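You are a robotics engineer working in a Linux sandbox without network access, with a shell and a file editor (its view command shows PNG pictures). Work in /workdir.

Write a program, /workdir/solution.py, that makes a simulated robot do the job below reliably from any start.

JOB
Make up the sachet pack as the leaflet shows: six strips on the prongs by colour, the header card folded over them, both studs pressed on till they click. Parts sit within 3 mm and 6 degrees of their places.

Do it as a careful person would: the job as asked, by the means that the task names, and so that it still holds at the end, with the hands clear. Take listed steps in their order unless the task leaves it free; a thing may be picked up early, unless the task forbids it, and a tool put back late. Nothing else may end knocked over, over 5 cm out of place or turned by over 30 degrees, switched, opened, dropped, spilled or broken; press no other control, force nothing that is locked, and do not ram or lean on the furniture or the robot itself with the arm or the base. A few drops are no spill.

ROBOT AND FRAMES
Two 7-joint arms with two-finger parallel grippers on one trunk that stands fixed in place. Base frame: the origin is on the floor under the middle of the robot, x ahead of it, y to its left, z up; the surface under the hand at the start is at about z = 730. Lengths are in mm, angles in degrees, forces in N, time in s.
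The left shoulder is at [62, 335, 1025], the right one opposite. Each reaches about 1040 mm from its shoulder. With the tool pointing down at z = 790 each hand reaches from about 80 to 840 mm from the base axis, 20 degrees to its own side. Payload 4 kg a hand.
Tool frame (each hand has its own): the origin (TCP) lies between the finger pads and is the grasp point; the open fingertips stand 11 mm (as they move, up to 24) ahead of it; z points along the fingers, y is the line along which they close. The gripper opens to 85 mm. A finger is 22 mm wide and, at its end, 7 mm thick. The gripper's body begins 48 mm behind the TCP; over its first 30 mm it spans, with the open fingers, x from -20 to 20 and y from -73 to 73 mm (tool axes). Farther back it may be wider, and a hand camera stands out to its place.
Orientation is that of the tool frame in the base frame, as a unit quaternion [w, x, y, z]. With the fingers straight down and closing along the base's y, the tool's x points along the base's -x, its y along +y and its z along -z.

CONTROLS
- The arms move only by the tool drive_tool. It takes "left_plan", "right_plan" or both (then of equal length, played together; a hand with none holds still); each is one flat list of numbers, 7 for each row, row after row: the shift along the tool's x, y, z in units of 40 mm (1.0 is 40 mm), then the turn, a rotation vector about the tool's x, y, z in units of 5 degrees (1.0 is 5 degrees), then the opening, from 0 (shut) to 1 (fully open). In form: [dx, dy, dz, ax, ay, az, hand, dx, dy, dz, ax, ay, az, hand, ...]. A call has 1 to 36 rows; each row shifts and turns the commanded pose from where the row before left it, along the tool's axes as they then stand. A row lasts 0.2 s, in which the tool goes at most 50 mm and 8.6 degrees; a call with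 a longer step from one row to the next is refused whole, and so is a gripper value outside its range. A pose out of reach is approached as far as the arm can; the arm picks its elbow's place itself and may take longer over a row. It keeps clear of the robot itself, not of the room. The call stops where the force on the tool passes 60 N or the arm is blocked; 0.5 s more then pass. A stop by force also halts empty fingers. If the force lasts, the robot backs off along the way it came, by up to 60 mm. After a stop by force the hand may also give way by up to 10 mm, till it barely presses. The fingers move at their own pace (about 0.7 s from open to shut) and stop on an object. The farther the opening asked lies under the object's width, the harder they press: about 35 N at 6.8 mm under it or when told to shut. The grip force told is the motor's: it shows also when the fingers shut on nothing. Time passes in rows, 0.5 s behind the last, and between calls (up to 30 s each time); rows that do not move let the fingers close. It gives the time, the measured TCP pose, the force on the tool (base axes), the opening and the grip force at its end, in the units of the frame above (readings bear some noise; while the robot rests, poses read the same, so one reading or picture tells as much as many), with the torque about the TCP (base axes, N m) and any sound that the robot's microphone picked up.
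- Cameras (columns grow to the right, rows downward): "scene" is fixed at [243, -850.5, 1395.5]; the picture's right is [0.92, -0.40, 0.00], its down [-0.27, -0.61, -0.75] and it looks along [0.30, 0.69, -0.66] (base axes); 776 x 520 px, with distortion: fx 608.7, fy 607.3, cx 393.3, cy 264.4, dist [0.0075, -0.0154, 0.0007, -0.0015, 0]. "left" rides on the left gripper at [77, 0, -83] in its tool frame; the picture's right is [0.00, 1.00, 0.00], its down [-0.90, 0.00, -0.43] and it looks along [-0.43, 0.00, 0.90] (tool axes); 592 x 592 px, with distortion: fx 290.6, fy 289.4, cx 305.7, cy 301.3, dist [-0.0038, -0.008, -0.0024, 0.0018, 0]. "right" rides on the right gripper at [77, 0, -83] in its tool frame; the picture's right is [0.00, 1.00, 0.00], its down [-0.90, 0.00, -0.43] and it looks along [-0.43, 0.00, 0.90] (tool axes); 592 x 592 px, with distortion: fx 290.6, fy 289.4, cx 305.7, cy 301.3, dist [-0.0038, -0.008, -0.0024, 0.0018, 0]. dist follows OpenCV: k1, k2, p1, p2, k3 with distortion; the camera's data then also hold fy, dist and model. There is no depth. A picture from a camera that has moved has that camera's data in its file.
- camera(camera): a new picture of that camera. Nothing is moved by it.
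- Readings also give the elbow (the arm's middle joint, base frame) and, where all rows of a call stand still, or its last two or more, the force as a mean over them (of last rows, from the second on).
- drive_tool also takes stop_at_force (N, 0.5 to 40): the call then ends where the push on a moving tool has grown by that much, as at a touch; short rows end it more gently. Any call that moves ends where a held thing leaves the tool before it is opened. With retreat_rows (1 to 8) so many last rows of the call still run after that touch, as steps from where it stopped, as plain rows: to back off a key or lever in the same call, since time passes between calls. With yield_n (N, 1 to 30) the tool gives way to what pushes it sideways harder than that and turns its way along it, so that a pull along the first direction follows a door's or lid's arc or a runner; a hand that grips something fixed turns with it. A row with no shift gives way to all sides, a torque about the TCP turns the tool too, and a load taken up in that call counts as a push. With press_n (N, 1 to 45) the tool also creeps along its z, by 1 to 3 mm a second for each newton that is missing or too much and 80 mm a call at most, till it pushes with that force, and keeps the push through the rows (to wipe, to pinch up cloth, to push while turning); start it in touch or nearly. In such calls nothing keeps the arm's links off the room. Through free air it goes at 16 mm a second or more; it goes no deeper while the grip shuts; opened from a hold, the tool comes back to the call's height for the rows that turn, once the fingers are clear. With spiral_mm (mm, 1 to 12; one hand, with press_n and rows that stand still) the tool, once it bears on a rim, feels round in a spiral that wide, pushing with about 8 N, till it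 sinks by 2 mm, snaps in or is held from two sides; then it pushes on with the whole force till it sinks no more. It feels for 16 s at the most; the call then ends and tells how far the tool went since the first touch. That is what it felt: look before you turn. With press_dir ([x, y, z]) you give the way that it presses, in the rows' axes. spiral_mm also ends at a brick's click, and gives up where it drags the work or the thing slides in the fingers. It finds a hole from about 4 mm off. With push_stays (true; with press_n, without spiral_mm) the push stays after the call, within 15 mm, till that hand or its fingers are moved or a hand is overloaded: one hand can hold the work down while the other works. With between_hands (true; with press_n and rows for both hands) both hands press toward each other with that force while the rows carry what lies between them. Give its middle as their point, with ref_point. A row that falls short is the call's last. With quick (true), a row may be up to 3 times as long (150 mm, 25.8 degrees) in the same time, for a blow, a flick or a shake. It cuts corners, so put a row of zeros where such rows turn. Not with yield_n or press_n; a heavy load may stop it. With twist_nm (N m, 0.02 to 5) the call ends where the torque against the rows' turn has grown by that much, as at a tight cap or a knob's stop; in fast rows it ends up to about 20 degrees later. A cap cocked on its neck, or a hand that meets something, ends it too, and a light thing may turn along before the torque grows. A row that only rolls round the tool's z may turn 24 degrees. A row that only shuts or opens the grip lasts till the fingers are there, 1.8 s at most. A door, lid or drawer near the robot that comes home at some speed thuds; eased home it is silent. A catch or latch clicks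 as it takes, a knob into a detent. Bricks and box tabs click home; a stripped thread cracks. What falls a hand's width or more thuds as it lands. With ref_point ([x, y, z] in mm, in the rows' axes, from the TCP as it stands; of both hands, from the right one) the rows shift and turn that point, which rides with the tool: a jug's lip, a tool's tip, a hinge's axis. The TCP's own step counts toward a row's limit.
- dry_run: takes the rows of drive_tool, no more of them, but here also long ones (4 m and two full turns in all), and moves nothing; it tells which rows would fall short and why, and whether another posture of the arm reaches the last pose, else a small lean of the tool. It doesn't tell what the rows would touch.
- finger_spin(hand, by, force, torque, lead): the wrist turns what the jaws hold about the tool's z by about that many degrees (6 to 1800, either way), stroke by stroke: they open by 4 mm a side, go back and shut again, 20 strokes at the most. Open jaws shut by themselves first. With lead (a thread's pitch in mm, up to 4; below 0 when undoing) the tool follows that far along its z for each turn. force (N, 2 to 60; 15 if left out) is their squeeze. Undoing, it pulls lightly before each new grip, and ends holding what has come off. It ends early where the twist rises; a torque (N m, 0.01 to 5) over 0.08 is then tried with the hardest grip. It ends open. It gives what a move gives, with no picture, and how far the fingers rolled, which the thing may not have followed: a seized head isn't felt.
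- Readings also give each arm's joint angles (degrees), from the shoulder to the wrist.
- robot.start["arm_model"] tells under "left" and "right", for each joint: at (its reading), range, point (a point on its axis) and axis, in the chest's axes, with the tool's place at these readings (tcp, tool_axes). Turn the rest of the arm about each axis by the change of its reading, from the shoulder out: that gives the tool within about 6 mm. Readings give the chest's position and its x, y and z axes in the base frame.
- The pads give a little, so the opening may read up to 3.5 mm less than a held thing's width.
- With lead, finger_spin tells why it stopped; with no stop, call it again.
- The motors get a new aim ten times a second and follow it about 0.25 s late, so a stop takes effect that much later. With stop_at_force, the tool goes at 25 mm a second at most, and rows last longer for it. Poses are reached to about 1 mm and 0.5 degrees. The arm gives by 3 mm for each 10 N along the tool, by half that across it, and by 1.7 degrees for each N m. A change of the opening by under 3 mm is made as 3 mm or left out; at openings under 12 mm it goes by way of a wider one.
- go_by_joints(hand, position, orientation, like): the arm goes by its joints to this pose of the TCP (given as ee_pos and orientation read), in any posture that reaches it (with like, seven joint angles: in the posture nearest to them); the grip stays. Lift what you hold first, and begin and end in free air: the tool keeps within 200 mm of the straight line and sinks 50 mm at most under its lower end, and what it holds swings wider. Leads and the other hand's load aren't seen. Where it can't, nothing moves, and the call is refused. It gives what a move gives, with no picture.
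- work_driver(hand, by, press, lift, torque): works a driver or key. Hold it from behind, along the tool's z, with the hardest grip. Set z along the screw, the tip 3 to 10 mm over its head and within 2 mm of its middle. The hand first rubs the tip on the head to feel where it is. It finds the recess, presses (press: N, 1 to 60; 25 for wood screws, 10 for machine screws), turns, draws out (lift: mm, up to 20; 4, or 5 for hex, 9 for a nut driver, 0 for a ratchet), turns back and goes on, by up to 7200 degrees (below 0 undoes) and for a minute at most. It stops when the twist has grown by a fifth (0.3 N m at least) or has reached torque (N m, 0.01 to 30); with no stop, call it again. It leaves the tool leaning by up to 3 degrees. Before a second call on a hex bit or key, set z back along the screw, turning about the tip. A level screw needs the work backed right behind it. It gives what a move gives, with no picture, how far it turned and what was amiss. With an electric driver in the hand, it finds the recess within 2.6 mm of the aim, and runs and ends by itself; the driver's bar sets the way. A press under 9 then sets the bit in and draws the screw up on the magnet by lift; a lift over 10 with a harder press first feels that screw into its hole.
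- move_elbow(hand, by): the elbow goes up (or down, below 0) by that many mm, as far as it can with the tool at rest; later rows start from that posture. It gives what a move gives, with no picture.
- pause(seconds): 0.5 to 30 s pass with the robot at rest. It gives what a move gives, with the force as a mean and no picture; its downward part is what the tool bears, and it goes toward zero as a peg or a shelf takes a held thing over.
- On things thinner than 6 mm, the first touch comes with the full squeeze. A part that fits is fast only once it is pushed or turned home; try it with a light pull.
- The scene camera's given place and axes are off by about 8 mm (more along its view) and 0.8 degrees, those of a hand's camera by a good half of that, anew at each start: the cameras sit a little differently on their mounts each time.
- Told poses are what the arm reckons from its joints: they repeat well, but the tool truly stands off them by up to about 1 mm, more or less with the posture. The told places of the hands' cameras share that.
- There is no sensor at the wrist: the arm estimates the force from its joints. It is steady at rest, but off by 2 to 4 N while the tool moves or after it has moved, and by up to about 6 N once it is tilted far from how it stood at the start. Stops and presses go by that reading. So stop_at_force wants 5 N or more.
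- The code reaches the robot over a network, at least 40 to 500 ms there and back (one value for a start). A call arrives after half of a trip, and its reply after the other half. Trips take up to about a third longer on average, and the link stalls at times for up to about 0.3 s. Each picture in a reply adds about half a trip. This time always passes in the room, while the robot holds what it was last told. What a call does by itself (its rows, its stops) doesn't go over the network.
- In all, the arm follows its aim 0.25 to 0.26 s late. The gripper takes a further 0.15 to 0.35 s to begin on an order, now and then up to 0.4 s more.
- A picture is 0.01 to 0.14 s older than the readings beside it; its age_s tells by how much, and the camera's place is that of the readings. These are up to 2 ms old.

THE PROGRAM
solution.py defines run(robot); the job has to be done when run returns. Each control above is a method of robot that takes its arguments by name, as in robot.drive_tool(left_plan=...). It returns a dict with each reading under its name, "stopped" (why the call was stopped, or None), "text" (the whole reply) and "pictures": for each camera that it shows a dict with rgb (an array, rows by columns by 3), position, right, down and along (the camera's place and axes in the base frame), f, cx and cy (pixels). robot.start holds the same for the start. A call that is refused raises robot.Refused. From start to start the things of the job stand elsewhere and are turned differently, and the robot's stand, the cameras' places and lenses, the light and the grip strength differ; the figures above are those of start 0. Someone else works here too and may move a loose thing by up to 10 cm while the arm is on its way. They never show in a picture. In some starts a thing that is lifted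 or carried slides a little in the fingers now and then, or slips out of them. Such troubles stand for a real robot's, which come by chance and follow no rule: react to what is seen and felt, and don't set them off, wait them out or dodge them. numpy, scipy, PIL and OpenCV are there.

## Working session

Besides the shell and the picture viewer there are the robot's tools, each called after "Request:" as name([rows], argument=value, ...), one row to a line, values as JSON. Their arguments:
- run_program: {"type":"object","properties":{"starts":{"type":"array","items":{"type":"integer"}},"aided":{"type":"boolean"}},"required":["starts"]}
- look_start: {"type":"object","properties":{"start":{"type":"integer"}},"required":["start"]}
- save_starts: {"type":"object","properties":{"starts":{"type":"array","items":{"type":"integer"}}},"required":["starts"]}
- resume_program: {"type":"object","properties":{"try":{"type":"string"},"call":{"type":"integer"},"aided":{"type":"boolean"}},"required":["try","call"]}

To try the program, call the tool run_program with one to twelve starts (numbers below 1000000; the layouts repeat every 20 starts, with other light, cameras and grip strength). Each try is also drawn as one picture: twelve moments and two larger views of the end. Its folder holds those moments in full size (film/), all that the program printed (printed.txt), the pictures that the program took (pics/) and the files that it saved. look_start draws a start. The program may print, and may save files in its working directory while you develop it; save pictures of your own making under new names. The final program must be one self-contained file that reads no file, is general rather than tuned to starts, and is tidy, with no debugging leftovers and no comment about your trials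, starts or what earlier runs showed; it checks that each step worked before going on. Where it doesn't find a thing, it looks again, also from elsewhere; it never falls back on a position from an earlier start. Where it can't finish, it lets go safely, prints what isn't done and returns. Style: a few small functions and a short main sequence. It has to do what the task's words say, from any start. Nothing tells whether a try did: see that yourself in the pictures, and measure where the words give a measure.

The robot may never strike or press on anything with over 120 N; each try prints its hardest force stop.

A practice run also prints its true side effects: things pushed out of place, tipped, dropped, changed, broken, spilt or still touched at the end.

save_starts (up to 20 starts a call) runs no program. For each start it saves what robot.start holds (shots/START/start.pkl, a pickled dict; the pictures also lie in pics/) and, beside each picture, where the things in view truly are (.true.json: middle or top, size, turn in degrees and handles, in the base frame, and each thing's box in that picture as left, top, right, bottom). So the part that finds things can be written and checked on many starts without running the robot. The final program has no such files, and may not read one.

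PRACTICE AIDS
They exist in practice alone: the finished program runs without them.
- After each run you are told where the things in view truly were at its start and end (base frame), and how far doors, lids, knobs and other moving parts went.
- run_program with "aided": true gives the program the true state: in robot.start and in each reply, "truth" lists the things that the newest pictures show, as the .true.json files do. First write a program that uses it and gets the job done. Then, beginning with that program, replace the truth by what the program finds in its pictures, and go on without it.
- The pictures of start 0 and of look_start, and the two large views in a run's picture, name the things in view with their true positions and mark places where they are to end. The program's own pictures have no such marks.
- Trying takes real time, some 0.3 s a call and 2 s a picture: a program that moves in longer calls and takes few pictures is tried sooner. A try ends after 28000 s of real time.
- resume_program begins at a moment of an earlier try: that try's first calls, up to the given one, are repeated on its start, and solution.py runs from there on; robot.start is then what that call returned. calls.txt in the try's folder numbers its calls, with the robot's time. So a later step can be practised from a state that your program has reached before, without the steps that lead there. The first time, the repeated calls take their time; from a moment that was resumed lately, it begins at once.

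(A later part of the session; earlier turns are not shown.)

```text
truly, at the start (base frame, mm): pepper strip middle [450.0, -105.0, 754.0], turned -90.0 degrees; pepper strip middle [450.0, -423.0, 754.0], turned -90.0 degrees; turmeric strip middle [450.0, -37.0, 754.0], turned -90.0 degrees; turmeric strip middle [450.0, -491.0, 754.0], turned -90.0 degrees; chilli strip middle [450.0, 31.0, 754.0], turned -90.0 degrees; chilli strip middle [450.0, -355.0, 754.0], turned -90.0 degrees; fastener stud middle [559.0, -94.0, 746.0], turned 178.0 degrees; fastener stud middle [577.0, -368.0, 746.0], turned 5.0 degrees; second sachet of the first chilli strip middle [402.0, 31.0, 754.0], turned to 0.0 degrees (shut -60.0, open 60.0); third sachet of the first chilli strip middle [362.0, 31.0, 754.0], turned to -0.0 degrees (shut -60.0, open 60.0); second sachet of the first turmeric strip middle [402.0, -37.0, 754.0], turned to 0.0 degrees (shut -60.0, open 60.0); third sachet of the first turmeric strip middle [362.0, -37.0, 754.0], turned to -0.0 degrees (shut -60.0, open 60.0); last sachet of the first chilli strip middle [322.0, 31.0, 754.0], turned to 0.0 degrees (shut -60.0, open 60.0); last sachet of the first turmeric strip middle [322.0, -37.0, 754.0], turned to 0.0 degrees (shut -60.0, open 60.0); second sachet of the other chilli strip middle [402.0, -355.0, 754.0], turned to 0.0 degrees (shut -60.0, open 60.0); second sachet of the first pepper strip middle [402.0, -105.0, 754.0], turned to 0.0 degrees (shut -60.0, open 60.0)
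truly, at the end (base frame, mm): pepper strip middle [461.0, -204.0, 757.0], turned -90.0 degrees; pepper strip middle [461.0, -256.0, 757.0], turned -90.0 degrees; turmeric strip middle [461.0, -203.0, 761.0], turned -89.0 degrees; turmeric strip middle [460.0, -256.0, 761.0], turned -90.0 degrees; chilli strip middle [461.0, -204.0, 765.0], turned -90.0 degrees; chilli strip middle [461.0, -256.0, 765.0], turned -90.0 degrees; fastener stud middle [480.0, -204.0, 776.0], turned 178.0 degrees; fastener stud middle [480.0, -256.0, 776.0], turned 6.0 degrees; second sachet of the other chilli strip middle [413.0, -256.0, 765.0], turned to 0.0 degrees (shut -60.0, open 60.0); header card front middle [477.0, -230.0, 769.0], turned to 91.4 degrees (shut 90.0, open 0.0); second sachet of the first chilli strip middle [413.0, -203.0, 765.0], turned to 0.0 degrees (shut -60.0, open 60.0); second sachet of the other turmeric strip middle [412.0, -256.0, 761.0], turned to 0.0 degrees (shut -60.0, open 60.0); third sachet of the other chilli strip middle [373.0, -256.0, 765.0], turned to -0.0 degrees (shut -60.0, open 60.0); second sachet of the first turmeric strip middle [413.0, -204.0, 761.0], turned to 0.0 degrees (shut -60.0, open 60.0); second sachet of the other pepper strip middle [413.0, -256.0, 757.0], turned to 0.0 degrees (shut -60.0, open 60.0); third sachet of the first chilli strip middle [373.0, -203.0, 765.0], turned to -0.0 degrees (shut -60.0, open 60.0)
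truly, parts that move: second sachet of the first chilli strip turns from -60 (shut) to 60 (open) degrees: 0 at the start, -6.7 to 58.7 on the way, 0 at the end; third sachet of the first chilli strip turns from -60 (shut) to 60 (open) degrees: -0 at the start, -9.5 to 16.6 on the way, -0 at the end; second sachet of the first turmeric strip turns from -60 (shut) to 60 (open) degrees: 0 at the start, -6.4 to 58.1 on the way, 0 at the end; third sachet of the first turmeric strip turns from -60 (shut) to 60 (open) degrees: -0 at the start, -9.6 to 16.2 on the way, -0 at the end; last sachet of the first chilli strip turns from -60 (shut) to 60 (open) degrees: 0 at the start, 0 to 3.4 on the way, 3.4 at the end; last sachet of the first turmeric strip turns from -60 (shut) to 60 (open) degrees: 0 at the start, 0 to 3.3 on the way, 0 at the end; second sachet of the other chilli strip turns from -60 (shut) to 60 (open) degrees: 0 at the start, -0.5 to 57.5 on the way, 0 at the end; second sachet of the first pepper strip turns from -60 (shut) to 60 (open) degrees: 0 at the start, -2.4 to 57.6 on the way, 0 at the end

start 609: the program ran to its end; ended at 361 s after 277 calls; force stops 0; side effects: none; picture: runs/051_start609/film.png
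truly, at the start (base frame, mm): pepper strip middle [450.0, -105.0, 754.0], turned -90.0 degrees; pepper strip middle [450.0, -423.0, 754.0], turned -90.0 degrees; turmeric strip middle [450.0, -37.0, 754.0], turned -90.0 degrees; turmeric strip middle [450.0, -491.0, 754.0], turned -90.0 degrees; chilli strip middle [450.0, 31.0, 754.0], turned -90.0 degrees; chilli strip middle [450.0, -355.0, 754.0], turned -90.0 degrees; fastener stud middle [527.0, -80.0, 746.0], turned 92.0 degrees; fastener stud middle [555.0, -364.0, 746.0], turned -128.0 degrees; second sachet of the first chilli strip middle [402.0, 31.0, 754.0], turned to 0.0 degrees (shut -60.0, open 60.0); third sachet of the first chilli strip middle [362.0, 31.0, 754.0], turned to -0.0 degrees (shut -60.0, open 60.0); second sachet of the first turmeric strip middle [402.0, -37.0, 754.0], turned to 0.0 degrees (shut -60.0, open 60.0); last sachet of the first chilli strip middle [322.0, 31.0, 754.0], turned to 0.0 degrees (shut -60.0, open 60.0); header card middle [476.0, -230.0, 764.0], turned -90.0 degrees; third sachet of the first turmeric strip middle [362.0, -37.0, 754.0], turned to -0.0 degrees (shut -60.0, open 60.0); second sachet of the other chilli strip middle [402.0, -355.0, 754.0], turned to 0.0 degrees (shut -60.0, open 60.0); header card spine middle [501.0, -230.0, 755.0], turned to -0.0 degrees (shut 90.0, open 0.0)
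truly, at the end (base frame, mm): pepper strip middle [460.0, -204.0, 757.0], turned -90.0 degrees; pepper strip middle [460.0, -255.0, 757.0], turned -90.0 degrees; turmeric strip middle [461.0, -204.0, 761.0], turned -90.0 degrees; turmeric strip middle [461.0, -255.0, 761.0], turned -90.0 degrees; chilli strip middle [461.0, -204.0, 765.0], turned -90.0 degrees; chilli strip middle [461.0, -255.0, 765.0], turned -90.0 degrees; fastener stud middle [480.0, -204.0, 776.0], turned 92.0 degrees; fastener stud middle [480.0, -256.0, 776.0], turned -127.0 degrees; second sachet of the other chilli strip middle [413.0, -255.0, 765.0], turned to 0.0 degrees (shut -60.0, open 60.0); header card front middle [476.0, -230.0, 769.0], turned to 89.2 degrees (shut 90.0, open 0.0); second sachet of the first chilli strip middle [413.0, -204.0, 765.0], turned to 0.0 degrees (shut -60.0, open 60.0); second sachet of the other turmeric strip middle [413.0, -255.0, 761.0], turned to 0.0 degrees (shut -60.0, open 60.0); third sachet of the other chilli strip middle [373.0, -255.0, 765.0], turned to -0.0 degrees (shut -60.0, open 60.0); second sachet of the first turmeric strip middle [413.0, -204.0, 761.0], turned to 0.0 degrees (shut -60.0, open 60.0); second sachet of the other pepper strip middle [412.0, -255.0, 757.0], turned to 0.0 degrees (shut -60.0, open 60.0); third sachet of the first chilli strip middle [373.0, -204.0, 765.0], turned to -0.0 degrees (shut -60.0, open 60.0)
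truly, parts that move: second sachet of the first chilli strip turns from -60 (shut) to 60 (open) degrees: 0 at the start, -6.3 to 58.1 on the way, 0 at the end; third sachet of the first chilli strip turns from -60 (shut) to 60 (open) degrees: -0 at the start, -9.3 to 16.2 on the way, -0 at the end; second sachet of the first turmeric strip turns from -60 (shut) to 60 (open) degrees: 0 at the start, -6.1 to 57.6 on the way, 0 at the end; last sachet of the first chilli strip turns from -60 (shut) to 60 (open) degrees: 0 at the start, 0 to 3.4 on the way, 3.4 at the end; third sachet of the first turmeric strip turns from -60 (shut) to 60 (open) degrees: -0 at the start, -9.6 to 16 on the way, -0 at the end; second sachet of the other chilli strip turns from -60 (shut) to 60 (open) degrees: 0 at the start, -0.6 to 57.5 on the way, 0 at the end; header card spine turns from 90 (shut) to 0 (open) degrees: -0 at the start, -0 to 97.5 on the way, 89.9 at the end; kitchen scale tare button slides from 0 (shut) to 2 (open) mm: -0 at the start, -0 to -0 on the way, -0 at the end

start 612: the program ran to its end; ended at 454 s after 273 calls; force stops 0; side effects: none; picture: runs/051_start612/film.png
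truly, at the start (base frame, mm): pepper strip middle [450.0, -205.0, 754.0], turned -90.0 degrees; pepper strip middle [450.0, -523.0, 754.0], turned -90.0 degrees; turmeric strip middle [450.0, -137.0, 754.0], turned -90.0 degrees; turmeric strip middle [450.0, -591.0, 754.0], turned -90.0 degrees; chilli strip middle [450.0, -69.0, 754.0], turned -90.0 degrees; chilli strip middle [450.0, -455.0, 754.0], turned -90.0 degrees; fastener stud middle [548.0, -198.0, 746.0], turned 92.0 degrees; fastener stud middle [551.0, -446.0, 746.0], turned -136.0 degrees; header card middle [476.0, -330.0, 764.0], turned -90.0 degrees; header card spine middle [501.0, -330.0, 755.0], turned to -0.0 degrees (shut 90.0, open 0.0); header card front middle [526.0, -330.0, 755.0], turned to -0.0 degrees (shut 90.0, open 0.0); second sachet of the other chilli strip middle [402.0, -455.0, 754.0], turned to 0.0 degrees (shut -60.0, open 60.0); sachet pack work board middle [405.0, -330.0, 744.0], turned -90.0 degrees; third sachet of the other chilli strip middle [362.0, -455.0, 754.0], turned to -0.0 degrees (shut -60.0, open 60.0); second sachet of the other pepper strip middle [402.0, -523.0, 754.0], turned to 0.0 degrees (shut -60.0, open 60.0); last sachet of the other chilli strip middle [322.0, -455.0, 754.0], turned to 0.0 degrees (shut -60.0, open 60.0)
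truly, at the end (base frame, mm): pepper strip middle [461.0, -304.0, 757.0], turned -90.0 degrees; pepper strip middle [460.0, -356.0, 757.0], turned -90.0 degrees; turmeric strip middle [460.0, -304.0, 761.0], turned -90.0 degrees; turmeric strip middle [460.0, -356.0, 761.0], turned -90.0 degrees; chilli strip middle [461.0, -304.0, 765.0], turned -90.0 degrees; chilli strip middle [461.0, -356.0, 765.0], turned -90.0 degrees; fastener stud middle [480.0, -304.0, 776.0], turned 92.0 degrees; fastener stud middle [480.0, -356.0, 776.0], turned -135.0 degrees; second sachet of the first chilli strip middle [413.0, -304.0, 765.0], turned to 0.0 degrees (shut -60.0, open 60.0); second sachet of the first turmeric strip middle [412.0, -304.0, 761.0], turned to 0.0 degrees (shut -60.0, open 60.0); third sachet of the first chilli strip middle [373.0, -304.0, 765.0], turned to -0.0 degrees (shut -60.0, open 60.0); header card front middle [477.0, -330.0, 769.0], turned to 92.2 degrees (shut 90.0, open 0.0); second sachet of the first pepper strip middle [413.0, -304.0, 757.0], turned to 0.0 degrees (shut -60.0, open 60.0); third sachet of the first turmeric strip middle [372.0, -304.0, 761.0], turned to -0.0 degrees (shut -60.0, open 60.0); third sachet of the first pepper strip middle [373.0, -304.0, 757.0], turned to -0.0 degrees (shut -60.0, open 60.0); second sachet of the other chilli strip middle [413.0, -356.0, 765.0], turned to 0.0 degrees (shut -60.0, open 60.0)
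truly, parts that move: header card spine turns from 90 (shut) to 0 (open) degrees: -0 at the start, -0 to 97.5 on the way, 86.9 at the end; header card front turns from 90 (shut) to 0 (open) degrees: -0 at the start, -0 to 104 on the way, 92.2 at the end; second sachet of the other chilli strip turns from -60 (shut) to 60 (open) degrees: 0 at the start, -0.4 to 59.1 on the way, 0 at the end; third sachet of the other chilli strip turns from -60 (shut) to 60 (open) degrees: -0 at the start, -9.6 to 16.7 on the way, -0 at the end; second sachet of the other pepper strip turns from -60 (shut) to 60 (open) degrees: 0 at the start, 0 to 59 on the way, 0 at the end; last sachet of the other chilli strip turns from -60 (shut) to 60 (open) degrees: 0 at the start, 0 to 3.4 on the way, 3.3 at the end; second sachet of the first pepper strip turns from -60 (shut) to 60 (open) degrees: 0 at the start, -2.1 to 57.2 on the way, 0 at the end; third sachet of the first pepper strip turns from -60 (shut) to 60 (open) degrees: -0 at the start, -9.8 to 15.9 on the way, -0 at the end

start 613: the program ran to its end; ended at 376 s after 288 calls; force stops 0; side effects: none; picture: runs/051_start613/film.png
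truly, at the start (base frame, mm): pepper strip middle [450.0, -55.0, 754.0], turned -90.0 degrees; pepper strip middle [450.0, -373.0, 754.0], turned -90.0 degrees; turmeric strip middle [450.0, 13.0, 754.0], turned -90.0 degrees; turmeric strip middle [450.0, -441.0, 754.0], turned -90.0 degrees; chilli strip middle [450.0, 81.0, 754.0], turned -90.0 degrees; chilli strip middle [450.0, -305.0, 754.0], turned -90.0 degrees; fastener stud middle [516.0, -38.0, 746.0], turned -12.0 degrees; fastener stud middle [546.0, -329.0, 746.0], turned 91.0 degrees; header card middle [476.0, -180.0, 764.0], turned -90.0 degrees; header card spine middle [501.0, -180.0, 755.0], turned to -0.0 degrees (shut 90.0, open 0.0); header card front middle [526.0, -180.0, 755.0], turned to -0.0 degrees (shut 90.0, open 0.0); second sachet of the other chilli strip middle [402.0, -305.0, 754.0], turned to 0.0 degrees (shut -60.0, open 60.0); sachet pack work board middle [405.0, -180.0, 744.0], turned -90.0 degrees; third sachet of the other chilli strip middle [362.0, -305.0, 754.0], turned to -0.0 degrees (shut -60.0, open 60.0); second sachet of the other pepper strip middle [402.0, -373.0, 754.0], turned to 0.0 degrees (shut -60.0, open 60.0); last sachet of the other chilli strip middle [322.0, -305.0, 754.0], turned to 0.0 degrees (shut -60.0, open 60.0)
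truly, at the end (base frame, mm): pepper strip middle [461.0, -153.0, 757.0], turned -90.0 degrees; pepper strip middle [461.0, -205.0, 757.0], turned -90.0 degrees; turmeric strip middle [462.0, -153.0, 761.0], turned -90.0 degrees; turmeric strip middle [461.0, -205.0, 761.0], turned -90.0 degrees; chilli strip middle [461.0, -153.0, 765.0], turned -90.0 degrees; chilli strip middle [461.0, -205.0, 765.0], turned -90.0 degrees; fastener stud middle [480.0, -154.0, 776.0], turned -12.0 degrees; fastener stud middle [480.0, -206.0, 776.0], turned 91.0 degrees; second sachet of the other chilli strip middle [413.0, -205.0, 765.0], turned to 0.0 degrees (shut -60.0, open 60.0); second sachet of the other turmeric strip middle [413.0, -205.0, 761.0], turned to 0.0 degrees (shut -60.0, open 60.0); header card front middle [477.0, -180.0, 769.0], turned to 90.8 degrees (shut 90.0, open 0.0); third sachet of the other chilli strip middle [373.0, -205.0, 765.0], turned to -0.0 degrees (shut -60.0, open 60.0); second sachet of the other pepper strip middle [413.0, -205.0, 757.0], turned to 0.0 degrees (shut -60.0, open 60.0); third sachet of the other turmeric strip middle [373.0, -205.0, 761.0], turned to -0.0 degrees (shut -60.0, open 60.0); second sachet of the first chilli strip middle [412.0, -153.0, 765.0], turned to 0.0 degrees (shut -60.0, open 60.0); third sachet of the other pepper strip middle [373.0, -204.0, 757.0], turned to -0.0 degrees (shut -60.0, open 60.0)
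truly, parts that move: header card spine turns from 90 (shut) to 0 (open) degrees: -0 at the start, -0 to 97.6 on the way, 88.3 at the end; header card front turns from 90 (shut) to 0 (open) degrees: -0 at the start, -0 to 97.6 on the way, 90.8 at the end; second sachet of the other chilli strip turns from -60 (shut) to 60 (open) degrees: 0 at the start, -0.6 to 57.5 on the way, 0 at the end; third sachet of the other chilli strip turns from -60 (shut) to 60 (open) degrees: -0 at the start, -9.7 to 16 on the way, -0 at the end; second sachet of the other pepper strip turns from -60 (shut) to 60 (open) degrees: 0 at the start, -0.1 to 57.7 on the way, 0 at the end; last sachet of the other chilli strip turns from -60 (shut) to 60 (open) degrees: 0 at the start, 0 to 3.3 on the way, 3.3 at the end; second sachet of the first pepper strip turns from -60 (shut) to 60 (open) degrees: 0 at the start, -6.3 to 57.1 on the way, 0 at the end; third sachet of the first pepper strip turns from -60 (shut) to 60 (open) degrees: -0 at the start, -16.4 to 16.2 on the way, -0 at the end
```

```bash
cd /workdir; cmp solution.py dev/final_v9.py && echo same; ls -d runs/051*; ls runs/051_start600; for d in runs/051_start*; do echo "== $d"; wc -l < $d/calls.txt; cat $d/printed.txt | head -20; grep -n -i -E "left the tool|thud|slip|drop|stopped" $d/calls.txt | head; done
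```

```text
same
runs/051_start600
runs/051_start601
runs/051_start602
runs/051_start603
runs/051_start604
runs/051_start605
runs/051_start606
runs/051_start607
runs/051_start608
runs/051_start609
runs/051_start612
runs/051_start613
calls.txt
film
film.png
pics
printed.txt
solution.py
== runs/051_start600
299
== runs/051_start601
275
== runs/051_start602
273
== runs/051_start603
288
== runs/051_start604
278
== runs/051_start605
272
== runs/051_start606
286
== runs/051_start607
277
== runs/051_start608
273
== runs/051_start609
277
== runs/051_start612
273
== runs/051_start613
288
```

```bash
cd /workdir; head -30 runs/051_start600/calls.txt | cut -c1-250
```

```text
1 2.7 s drive_tool
2 4.5 s drive_tool
3 21.2 s go_by_joints
4 22.2 s drive_tool
5 22.3 s camera
6 24.7 s drive_tool
7 24.8 s camera
8 27.0 s drive_tool
9 27.1 s camera
10 28.0 s drive_tool
11 31.0 s drive_tool
12 31.1 s camera
13 32.1 s drive_tool
14 34.9 s drive_tool
15 35.0 s camera
16 36.0 s drive_tool
17 39.8 s drive_tool
18 39.9 s camera
19 40.9 s drive_tool
20 42.4 s drive_tool
21 42.5 s camera
22 43.5 s drive_tool
23 44.9 s drive_tool
24 45.0 s camera
25 46.2 s drive_tool
26 48.2 s drive_tool
27 48.3 s camera
28 51.5 s drive_tool
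29 51.6 s camera
30 55.1 s drive_tool
```

```bash
cd /workdir; for s in 600 601 602 603 604 605 606 607 608 609 612 613; do echo -n "$s: "; awk '{print substr($4,1,1)}' runs/051_start$s/calls.txt | tr -d '\n'; echo; done; ls runs/051_start600/pics | wc -l; grep -n "^def " solution.py
```

```text
600: ddgdcdcdcddcddcddcddcddcddcdcdcdddcdddcddddddcdcdcdcdddcdddcddddcdddddddddddddddcdcdcdcdddcdddcddddcdcdcdcdddcdddcddddcdddddddddddddddcdcdcdcdddcdddcddddddcdcdcdcdddcdddcdddddddcdddddddddddddddcdcdddddddddddddddddcddcdcdcdcddgdcdcdcddddcdddddddddcdcdcdcdddddgdcdcdcdcddddcdddddddddddddddddddddcdccdg
601: ddgdcdcdcddcddcddcddcddcddcdcdcdddcdddcddddcdcdcdcdddcdddcddddcdddddddddddddddcdcdcdcdddcdddcddddddcdcdcdcdddcdddcddddcdddddddddddddddcdcdcdcdddcdddcdddddcdcdcdcdddcdddcdddddcdddddddddddddddcdcdddddddddddddddddddcddcdcdcdcddddcdddddddddcdcdcdcddddcdddddddddddddddddddddcdccdg
602: ddgdcdcdcddcddcddcddcddcddcdcdcdddcdddcddddcdcdcdcdddcdddcdddddcdddddddddddddddcdcdcdcdddcdddcddddcdcdcdcdddcdddcddddcdddddddddddddddcdcdcdcdddcdddcdddddcdcdcdcdddcdddcdddddcdddddddddddddddcdcdddddddddddddddddcddcdcdcdcddddcddddddddddcdcdcdcddddcdddddddddddddddddddddcdccdg
603: ddgdcdcdcddcddcddcddcddcddcdcdcdddcdddcdddddcdcdcdcdddcdddcddddcdddddddddddddddcdcdcdcdddcdddcdddddcdcdcdcdddcdddcdddddcdddddddddddddddcdcdcdcdddcdddcdddddcdcdcdcdddcdddcdddddcdddddddddddddddcdcdddddddddddddddddddcddcdcdcdcddddcddddddddddcdcdcdcddddcdddddddddddddddddddddddcddddddddcdccdg
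604: ddgdcdcdcddcddcddcddcddcddcdcdcdddcdddcdddddcdcdcdcdddcdddcddddcdddddddddddddddcdcdcdcdddcdddcddddddcdcdcdcdddcdddcdddddcdddddddddddddddcdcdcdcdddcdddcddddcdcdcdcdddcdddcddddcdddddddddddddddcdcdddddddddddddddddddcddcdcdcdcddddcddddddddddcdcdcdcddddcdddddddddddddddddddddddcdccdg
605: ddgdcdcdcddcddcddcddcddcddcdcdcdddcdddcdddddcdcdcdcdddcdddcddddddcdddddddddddddddcdcdcdcdddcdddcddddcdcdcdcdddcdddcddddcdddddddddddddddcdcdcdcdddcdddcddddcdcdcdcdddcdddcddddcdddddddddddddddcdcdddddddddddddddddcddcdcdcdcddddcdddddddddcdcdcdcddddcdddddddddddddddddddddcdccdg
606: ddgdcdcdcddcddcddcddcddcddcdcdcdddcdddcddddddcdcdcdcdddcdddcddddddcdddddddddddddddcdcdcdcdddcdddcdddddcdcdcdcdddcdddcddddcdddddddddddddddcdcdcdcdddcdddcdddddcdcdcdcdddcdddcdddddddcdddddddddddddddcdcdddddddddddddddddcddcdcdcdcddddcddddddddcdcdcdcddddcdddddddddddddddddddddcddddddddcdccdg
607: ddgdcdcdcddcddcddcddcddcddcdcdcdddcdddcdddddcdcdcdcdddcdddcddddddcdddddddddddddddcdcdcdcdddcdddcdddddcdcdcdcdddcdddcddddcdddddddddddddddcdcdcdcdddcdddcddddddcdcdcdcdddcdddcddddcdddddddddddddddcdcdddddddddddddddddddcddcdcdcdcddddcdddddddddcdcdcdcddddcdddddddddddddddddddddcdccdg
608: ddgdcdcdcddcddcddcddcddcddcdcdcdddcdddcdddddcdcdcdcdddcdddcdddddcdddddddddddddddcdcdcdcdddcdddcddddcdcdcdcdddcdddcdddddcdddddddddddddddcdcdcdcdddcdddcddddcdcdcdcdddcdddcddddcdddddddddddddddcdcdddddddddddddddddddcddcdcdcdcddddcddddddddcdcdcdcddddcdddddddddddddddddddddcdccdg
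609: ddgdcdcdcddcddcddcddcddcddcdcdcdddcdddcdddddddcdcdcdcdddcdddcddddcdddddddddddddddcdcdcdcdddcdddcdddddcdcdcdcdddcdddcddddcdddddddddddddddcdcdcdcdddcdddcddddcdcdcdcdddcdddcddddddcdddddddddddddddcdcddddddddddddddddddcddcdcdcdcddddcdddddddddcdcdcdcddddcddddddddddddddddddddddcdccdg
612: ddgdcdcdcddcddcddcddcddcddcdcdcdddcdddcdddddddcdcdcdcdddcdddcddddcdddddddddddddddcdcdcdcdddcdddcddddcdcdcdcdddcdddcddddcdddddddddddddddcdcdcdcdddcdddcddddcdcdcdcdddcdddcdddddcdddddddddddddddcdcdddddddddddddddddcddcdcdcdcddddcdddddddddcdcdcdcddddcdddddddddddddddddddddcdccdg
613: ddgdcdcdcddcddcddcddcddcddcdcdcdddcdddgdcdcdcdddcdddcdddddddcdcdcdcdddcdddcdddddcdddddddddddddddcdcdcdcdddcdddcddddcdcdcdcdddcdddcddddcdddddddddddddddcdcdcdcdddcdddcddddcdcdcdcdddcdddcdddddcdddddddddddddddcdcdddddddddddddddddcddcdcdcdcddddcdddddddddcdcdcdcddddcdddddddddddddddddddddcdccdg
144
19:def pose(x=0, y=0, z=0, yaw=0, pitch=0, roll=0):
23:def turn(angles):
27:def angles_of(matrix):
31:def at(frame, points):
35:def join(frame, local):
39:def inverse(frame):
44:def within(frame, other):
49:def apart(one, other):
64:def line(start, end, mix):
72:def arc(radius, mix, first=0, last=340, z=0):
130:def search(view, shape, frame, size, yaws=(0,), cell=1.0, least=0.3):
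155:def edges(view, shape, frame, reach):
171:def misfit(view, seen, frame):
176:def match(view, shape, frame):
181:def fit(view, shape, guess, play, reaches=(3, 1.5, 1)):
191:def dark_spot(view, frame):
198:def tint(colours):
204:def filling(view, strip, half_width=9):
208:def colour_of(view, strip, half_width=9):
229:def expect(condition, otherwise):
361:def obstacles(job):
372:def ground(job, frame, points=((0, 0, 0),)):
378:def unwind(job):
386:def card_holes(view, near, size, yaws=(0,)):
396:def balance_colours(job, view, board):
402:def find_card(job):
418:def solve_card(job, sightings, mount_play):
433:def calibrate(job):
446:def follow_card(job, view):
466:def next_place(job, side):
471:def is_head(view, strip, colour):
480:def fit_strip(view, guess, play=STRIP_PLAY):
491:def strips_in(view, near, size, yaws, colour):
504:def settled(job, view, strip):
514:def find_stray(job, views, colour, known):
524:def tip_over(job, middle, opening=24, ahead=0):
538:def find_strip(job, colour, side):
557:def strip_grip(job, strip):
569:def approach_strip(job, strip, colour):
586:def way_out(strip):
598:def drag_strip(job, strip, way):
608:def pull_out(job, strip):
621:def free_strip(job, strip):
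636:def pick_strip(job, strip, colour):
653:def held_strip(job, held, bias):
662:def carry_strip(job, held, spot):
672:def lower_strip(job, held, spot):
681:def look_at_prongs(job):
687:def on_prong(view, spot, colour, askew):
694:def hang_strip(job):
707:def straighten(job):
722:def check_stacks(job):
732:def hang_pair(job, colour):
747:def by_point(job, point, roll, *places):
752:def swing(radius, y, z, angles):
757:def raise_flap(job):
769:def lay_flap(job):
779:def measure_pack(job):
789:def fold(job):
804:def nudge_flap(job, by):
814:def leave_flap(job):
831:def seat(job, side):
835:def round_spots(view, near, size):
849:def studs_in(job, view, near, size):
861:def stud_at(view, stud):
866:def find_studs(job, lookouts, count, wanted=lambda job, stud: True):
884:def expect_stud(job, stud, is_there):
891:def finger_room(job, stud, yaw):
901:def is_upright(view, stud):
907:def pick_stud(job, stud):
929:def free_spot(job):
935:def put_stud_aside(job, yaw=0, pitch=0):
943:def press_stud(job, held, side):
962:def fasten(job, stud, side):
971:def in_reach(job, stud):
976:def arrange_studs(job):
989:def first_stud(job):
994:def close_card(job):
1006:def second_stud(job):
1013:def check_pack(job):
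1027:def let_go(job):
1038:def insist(step, job, *details):
1049:def get_ready(job):
1055:def run(robot):
```

View /workdir/runs/051_start600/film.png

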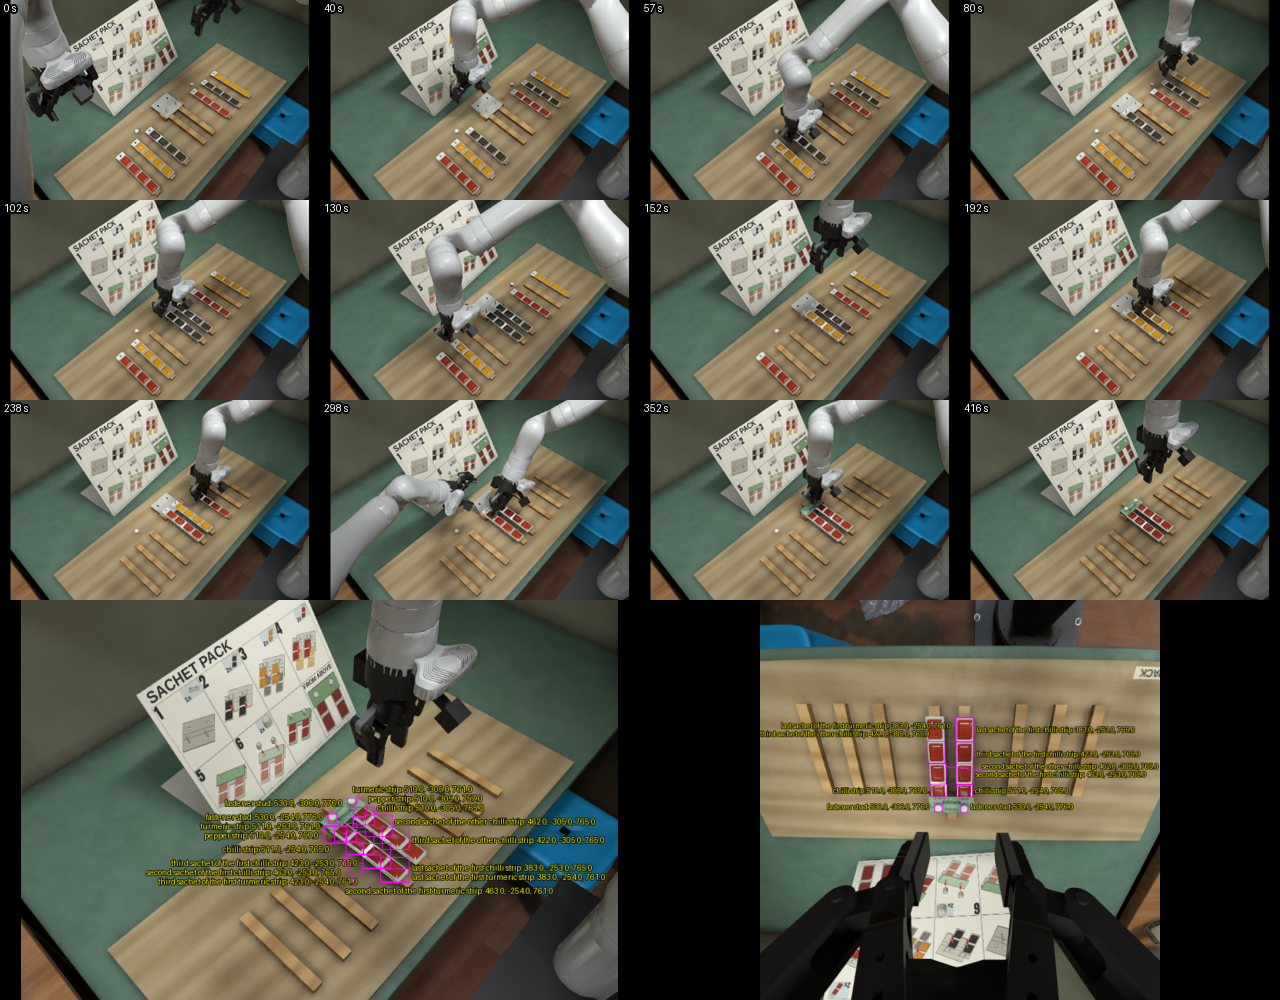

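```bash
cd /workdir; sed -n 229,460p solution.py
```

```text
def expect(condition, otherwise):
    if not condition:
        raise Miss(otherwise)


class Hand:
    """One arm. With the fingers down and closing along y, its frame is parallel to the base's."""

    def __init__(self, job, side):
        self.job, self.side, self.aim = job, side, 85

    def read(self, name):
        return self.job.reading[f'{self.side}_{name}']

    def now(self):
        w, x, y, z = self.read('orientation')
        return np.r_[self.read('ee_pos'), angles_of(Rotation.from_quat([x, y, z, w]).as_matrix() @ FLIP)]

    def play(self, rows, **options):
        for first in range(0, len(rows), 36):
            plan = [float(value) for row in rows[first:first + 36] for value in (*row, self.aim / 85)]
            self.job.reading = self.job.robot.drive_tool(**{f'{self.side}_plan': plan}, **options)
            if 'left the tool' in (self.job.reading['stopped'] or ''):
                self.aim = min(self.read('opening') + 5, 85)
                raise Miss('the part slipped out of the fingers')
            if self.job.reading['stopped']:
                break

    def rows(self, way, step):
        """Rows that lead through the poses, turning the wrist the way round that it has room for."""
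        way, rows = np.array([self.now(), *way]), []
        way[:, 3] = (way[:, 3] + 305) % 360 - 305
        for start, end in zip(way, way[1:]):
            count = max(np.linalg.norm((end - start)[:3]) / step, np.linalg.norm((end - start)[3:]) / 7.5)
            stops = np.linspace(start, end, int(count) + 2)
            for move in map(within, stops, stops[1:]):
                twist = Rotation.from_matrix(turn(move[3:])).as_rotvec(degrees=True)
                rows.append([*FLIP @ move[:3] / 40, *FLIP @ twist / 5])
        return rows

    def feel(self, *way, step=5, force=8):
        """Goes through the poses until it touches something; tells how far from the last it ended."""
        self.play(self.rows(way, step), stop_at_force=force)
        return np.linalg.norm((self.now() - way[-1])[:3])

    def go(self, *way, step=40, opening=None):
        self.aim = self.aim if opening is None else opening
        for _ in range(3):
            self.play(self.rows(way, step))
            if self.job.reading['stopped']:
                break
            if np.linalg.norm((self.now() - way[-1])[:3]) < 3:
                return
            way = way[-1:]
        raise Miss(f'the {self.side} arm did not get through')

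    def settle(self, goal):
        """Goes to the goal slowly, and makes up for what is missing."""
        for _ in range(3):
            if apart(self.now(), goal) > 0.7 or abs(self.now() - goal)[2] > 4:
                self.go(goal, step=6)

    def travel(self, goal, height, opening=None):
        """Goes up to the height, across, and down to the goal."""
        start = self.now()
        if start[2] < height - 5:
            self.go(pose(*start[:2], height, *start[3:]), step=20)
        over = pose(*goal[:2], max(height, goal[2]), *goal[3:])
        self.go(over, goal, step=25 if self.holds() else 40, opening=opening)

    def grip(self, opening):
        self.aim = opening
        self.play([[0] * 6])

    def holds(self, width=None):
        """Whether the fingers are stopped by something, of about that width if one is given."""
        opening = self.read('opening')
        return opening > self.aim + 1.6 and opening > 8 and abs(opening - (width or opening)) < 2

    def land(self, goal, gap=1):
        """Comes down toward the goal and ends just clear of what it may meet; tells how far short that is."""
        short = self.feel(goal, step=8)
        if self.job.reading['stopped']:
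            self.go(self.now() + pose(z=gap), step=2)
        return short

    def press(self, force, *way, toward=(0, 0, -1), **options):
        """Presses in that direction, sliding through the poses meanwhile."""
        toward = FLIP @ turn(self.now()[3:]).T @ toward
        self.play(self.rows(way, 3) + [[0] * 6] * 3, press_n=force, press_dir=list(toward / np.linalg.norm(toward)),
                  **options)


class Job:
    """The robot's latest reading and what it has found out."""

    def __init__(self, robot):
        self.robot, self.reading = robot, robot.start
        self.left, self.right = Hand(self, 'left'), Hand(self, 'right')
        self.mount, self.balance, self.card = pose(), np.ones(3, np.float32), None
        self.hung, self.folded, self.fastened = {LEFT: 0, RIGHT: 0}, False, []
        self.loose_studs, self.false_studs, self.false_strips = [], [], []

    def look(self):
        return View(self.robot.camera(camera='right')['pictures']['right'], self.mount, self.balance)

    def place(self, *local, **angles):
        """A pose given in the card's frame."""
        return join(self.card, pose(*local, **angles))

    def views(self, lookouts, opening=None):
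        for lookout in lookouts:
            self.right.travel(self.place(*lookout), CARD_Z + CLEAR, opening)
            yield self.look()


# ---------------------------------------------------------------- the card

CARD_Z = 755                      # the card's face, 25 mm over the table; heights below count from it
TABLE, BOARD, RAIL, STACK_Z, COVER_Z = -25, -15, -3, 12, 14.5
CLEAR = 85                        # a hand at this height passes over everything on the board
PRONG_X, PRONG_Y = 4, 26
RAILS = PRONG_Y, 125, 193, 261
HOLES = pose(46.9, -26), pose(46.9, 26)
COLOURS = 'pepper', 'turmeric', 'chilli'
LEFT_REST, RIGHT_REST = pose(400, 330, 1050), pose(430, -250, 1050)
RIGHT_POSTURE = [-30, 25, -65, 90, 22, 82, 143]
OVER_CARD = 20, 0, 85
CARD_LOOKOUTS = ((20, 0, 165), (20, 0, 75, 40), (20, 0, 75, -40), (20, 0, 75, -110), (70, 50, 75), (70, -50, 75),
                 (0, 0, 55))


def obstacles(job):
    """What stands on the table, as boxes: middle x and y, half sizes and top."""
    board, cradle, block = (-71, 0, 180, 450, BOARD), (-2, 0, 21, 54, 0), (25, 0, 20, 11, 0)
    boxes = [board, cradle, block, (0, 0, 19, 46, COVER_Z) if job.folded else (43, 0, 25, 45, 0)]
    for side, count in job.hung.items():
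        wall, prong = (-2, side * 50, 17, 3, 3), (PRONG_X, side * PRONG_Y, 2, 2, 22)
        boxes += [(-100, side * y, 90, 10, RAIL) for y in RAILS] + [wall] + [prong] * (not job.folded)
        boxes += [(-76, side * PRONG_Y, 88, 15, 4 * count)] * (count > 0)
    return np.array(boxes + [(-76, 0, 96, 46, STACK_Z)] * (sum(job.hung.values()) == 6))


def ground(job, frame, points=((0, 0, 0),)):
    """The height of the highest thing under each of the frame's points."""
    boxes, points = obstacles(job), at(within(job.card, frame), points)[:, None, :2]
    return np.where((abs(points - boxes[:, :2]) < boxes[:, 2:4]).all(2), boxes[:, 4], TABLE).max(1)


def unwind(job):
    """Takes the right arm up and into its usual posture."""
    job.right.travel(RIGHT_REST, CARD_Z + CLEAR)
    with suppress(job.robot.Refused):
        job.reading = job.robot.go_by_joints(hand='right', position=list(RIGHT_REST[:3]), orientation=[0, 0, 1, 0],
                                             like=RIGHT_POSTURE)


def card_holes(view, near, size, yaws=(0,)):
    """The open card's pose and the pixels of its two holes, or None."""
    cards = [fit(view, OPEN_CARD, guess, pose(5, 5, 8, 3), (5, 3, 1.5, 1)) for nearer in (0, 14, -14)
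             for guess in search(view, OPEN_CARD, near + pose(z=nearer), size, yaws, cell=2)[:3]]
    card = max(cards, key=lambda card: match(view, OPEN_CARD, card), default=near)
    if match(view, OPEN_CARD, card) < 0.65:
        return None
    return card, np.array([dark_spot(view, join(card, hole)) for hole in HOLES])


def balance_colours(job, view, board):
    """Takes the colour cast out, so that the board round that place shows as plain wood."""
    wood = np.median(view.patch(board, 30, 30, 3)[1], axis=(0, 1))
    job.balance = view.balance = view.balance * WOOD * wood.mean() / wood


def find_card(job):
    """Looks down from one place after another till it has seen the card and measured it."""
    for shift in pose(), pose(0, 0, -70), pose(-60, 130), pose(-60, -200), pose(60, 0, 40):
        job.right.travel(RIGHT_REST + shift, CARD_Z + CLEAR)
        job.mount = pose()
        view, below = job.look(), pose(*job.right.now()[:2], CARD_Z)
        balance_colours(job, view, below + pose(-30))
        found = card_holes(view, below + pose(50), (220, 350), range(-32, 33, 4))
        if found:
            job.card = pose(*found[0][:2], CARD_Z, found[0][3])
            balance_colours(job, view, job.place(-60, 0, BOARD))
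            if calibrate(job):
                return
    raise Trouble('the card was not found')


def solve_card(job, sightings, mount_play):
    """Sets the card's pose and the camera's mount from sightings of the holes; gives the worst miss in pixels."""
    def unpack(change):
        return job.card + pose(*change[:2], 0, change[2]), job.mount * (mount_play == 0) + change[3:] * mount_play

    def misses(change):
        card, mount = unpack(change)
        holes = at(card, np.array(HOLES)[:, :3])
        return np.r_[np.ravel([view.pixels(holes, mount) - pixels for view, pixels in sightings]), 0.3 * change[3:]]

    answer = least_squares(misses, np.zeros(9))
    job.card, job.mount = unpack(answer.x)
    return abs(answer.fun[:-6]).max()


def calibrate(job):
    """Looks at the card from several sides to learn where it is and how the camera sits. Tells whether it has."""
    sightings = []
    for view in job.views(CARD_LOOKOUTS):
        found = card_holes(view, job.card, (30, 30))
        if found:
            sightings.append((view, found[1]))
            miss = solve_card(job, sightings, pose(5, 5, 8, 0.6, 0.6, 0.6))
        if not sightings:
            return False
    return len(sightings) >= 6 and miss < 1.5


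def follow_card(job, view):
    """Measures the open card again, as it has some play in its cradle."""
    before = job.card
    miss = solve_card(job, [(view, np.array([dark_spot(view, join(job.card, hole)) for hole in HOLES]))], pose())
    if miss > 1.5 or match(view, OPEN_CARD, job.card) < 0.4:
        job.card = before


# ---------------------------------------------------------------- the strips

STRIP_PLAY = pose(5, 5, 8, 4, 6, 4)
STRIP_WIDTH = 30.5
CARRY = 152                       # a strip that hangs from a hand at this height is clear of the board
STRIP_LOOKOUTS = [(-60, 0, 290), *[(-40, side * y, 190) for y in (170, 60, 270) for side in (LEFT, RIGHT)],
                  (-160, 0, 230)]
```

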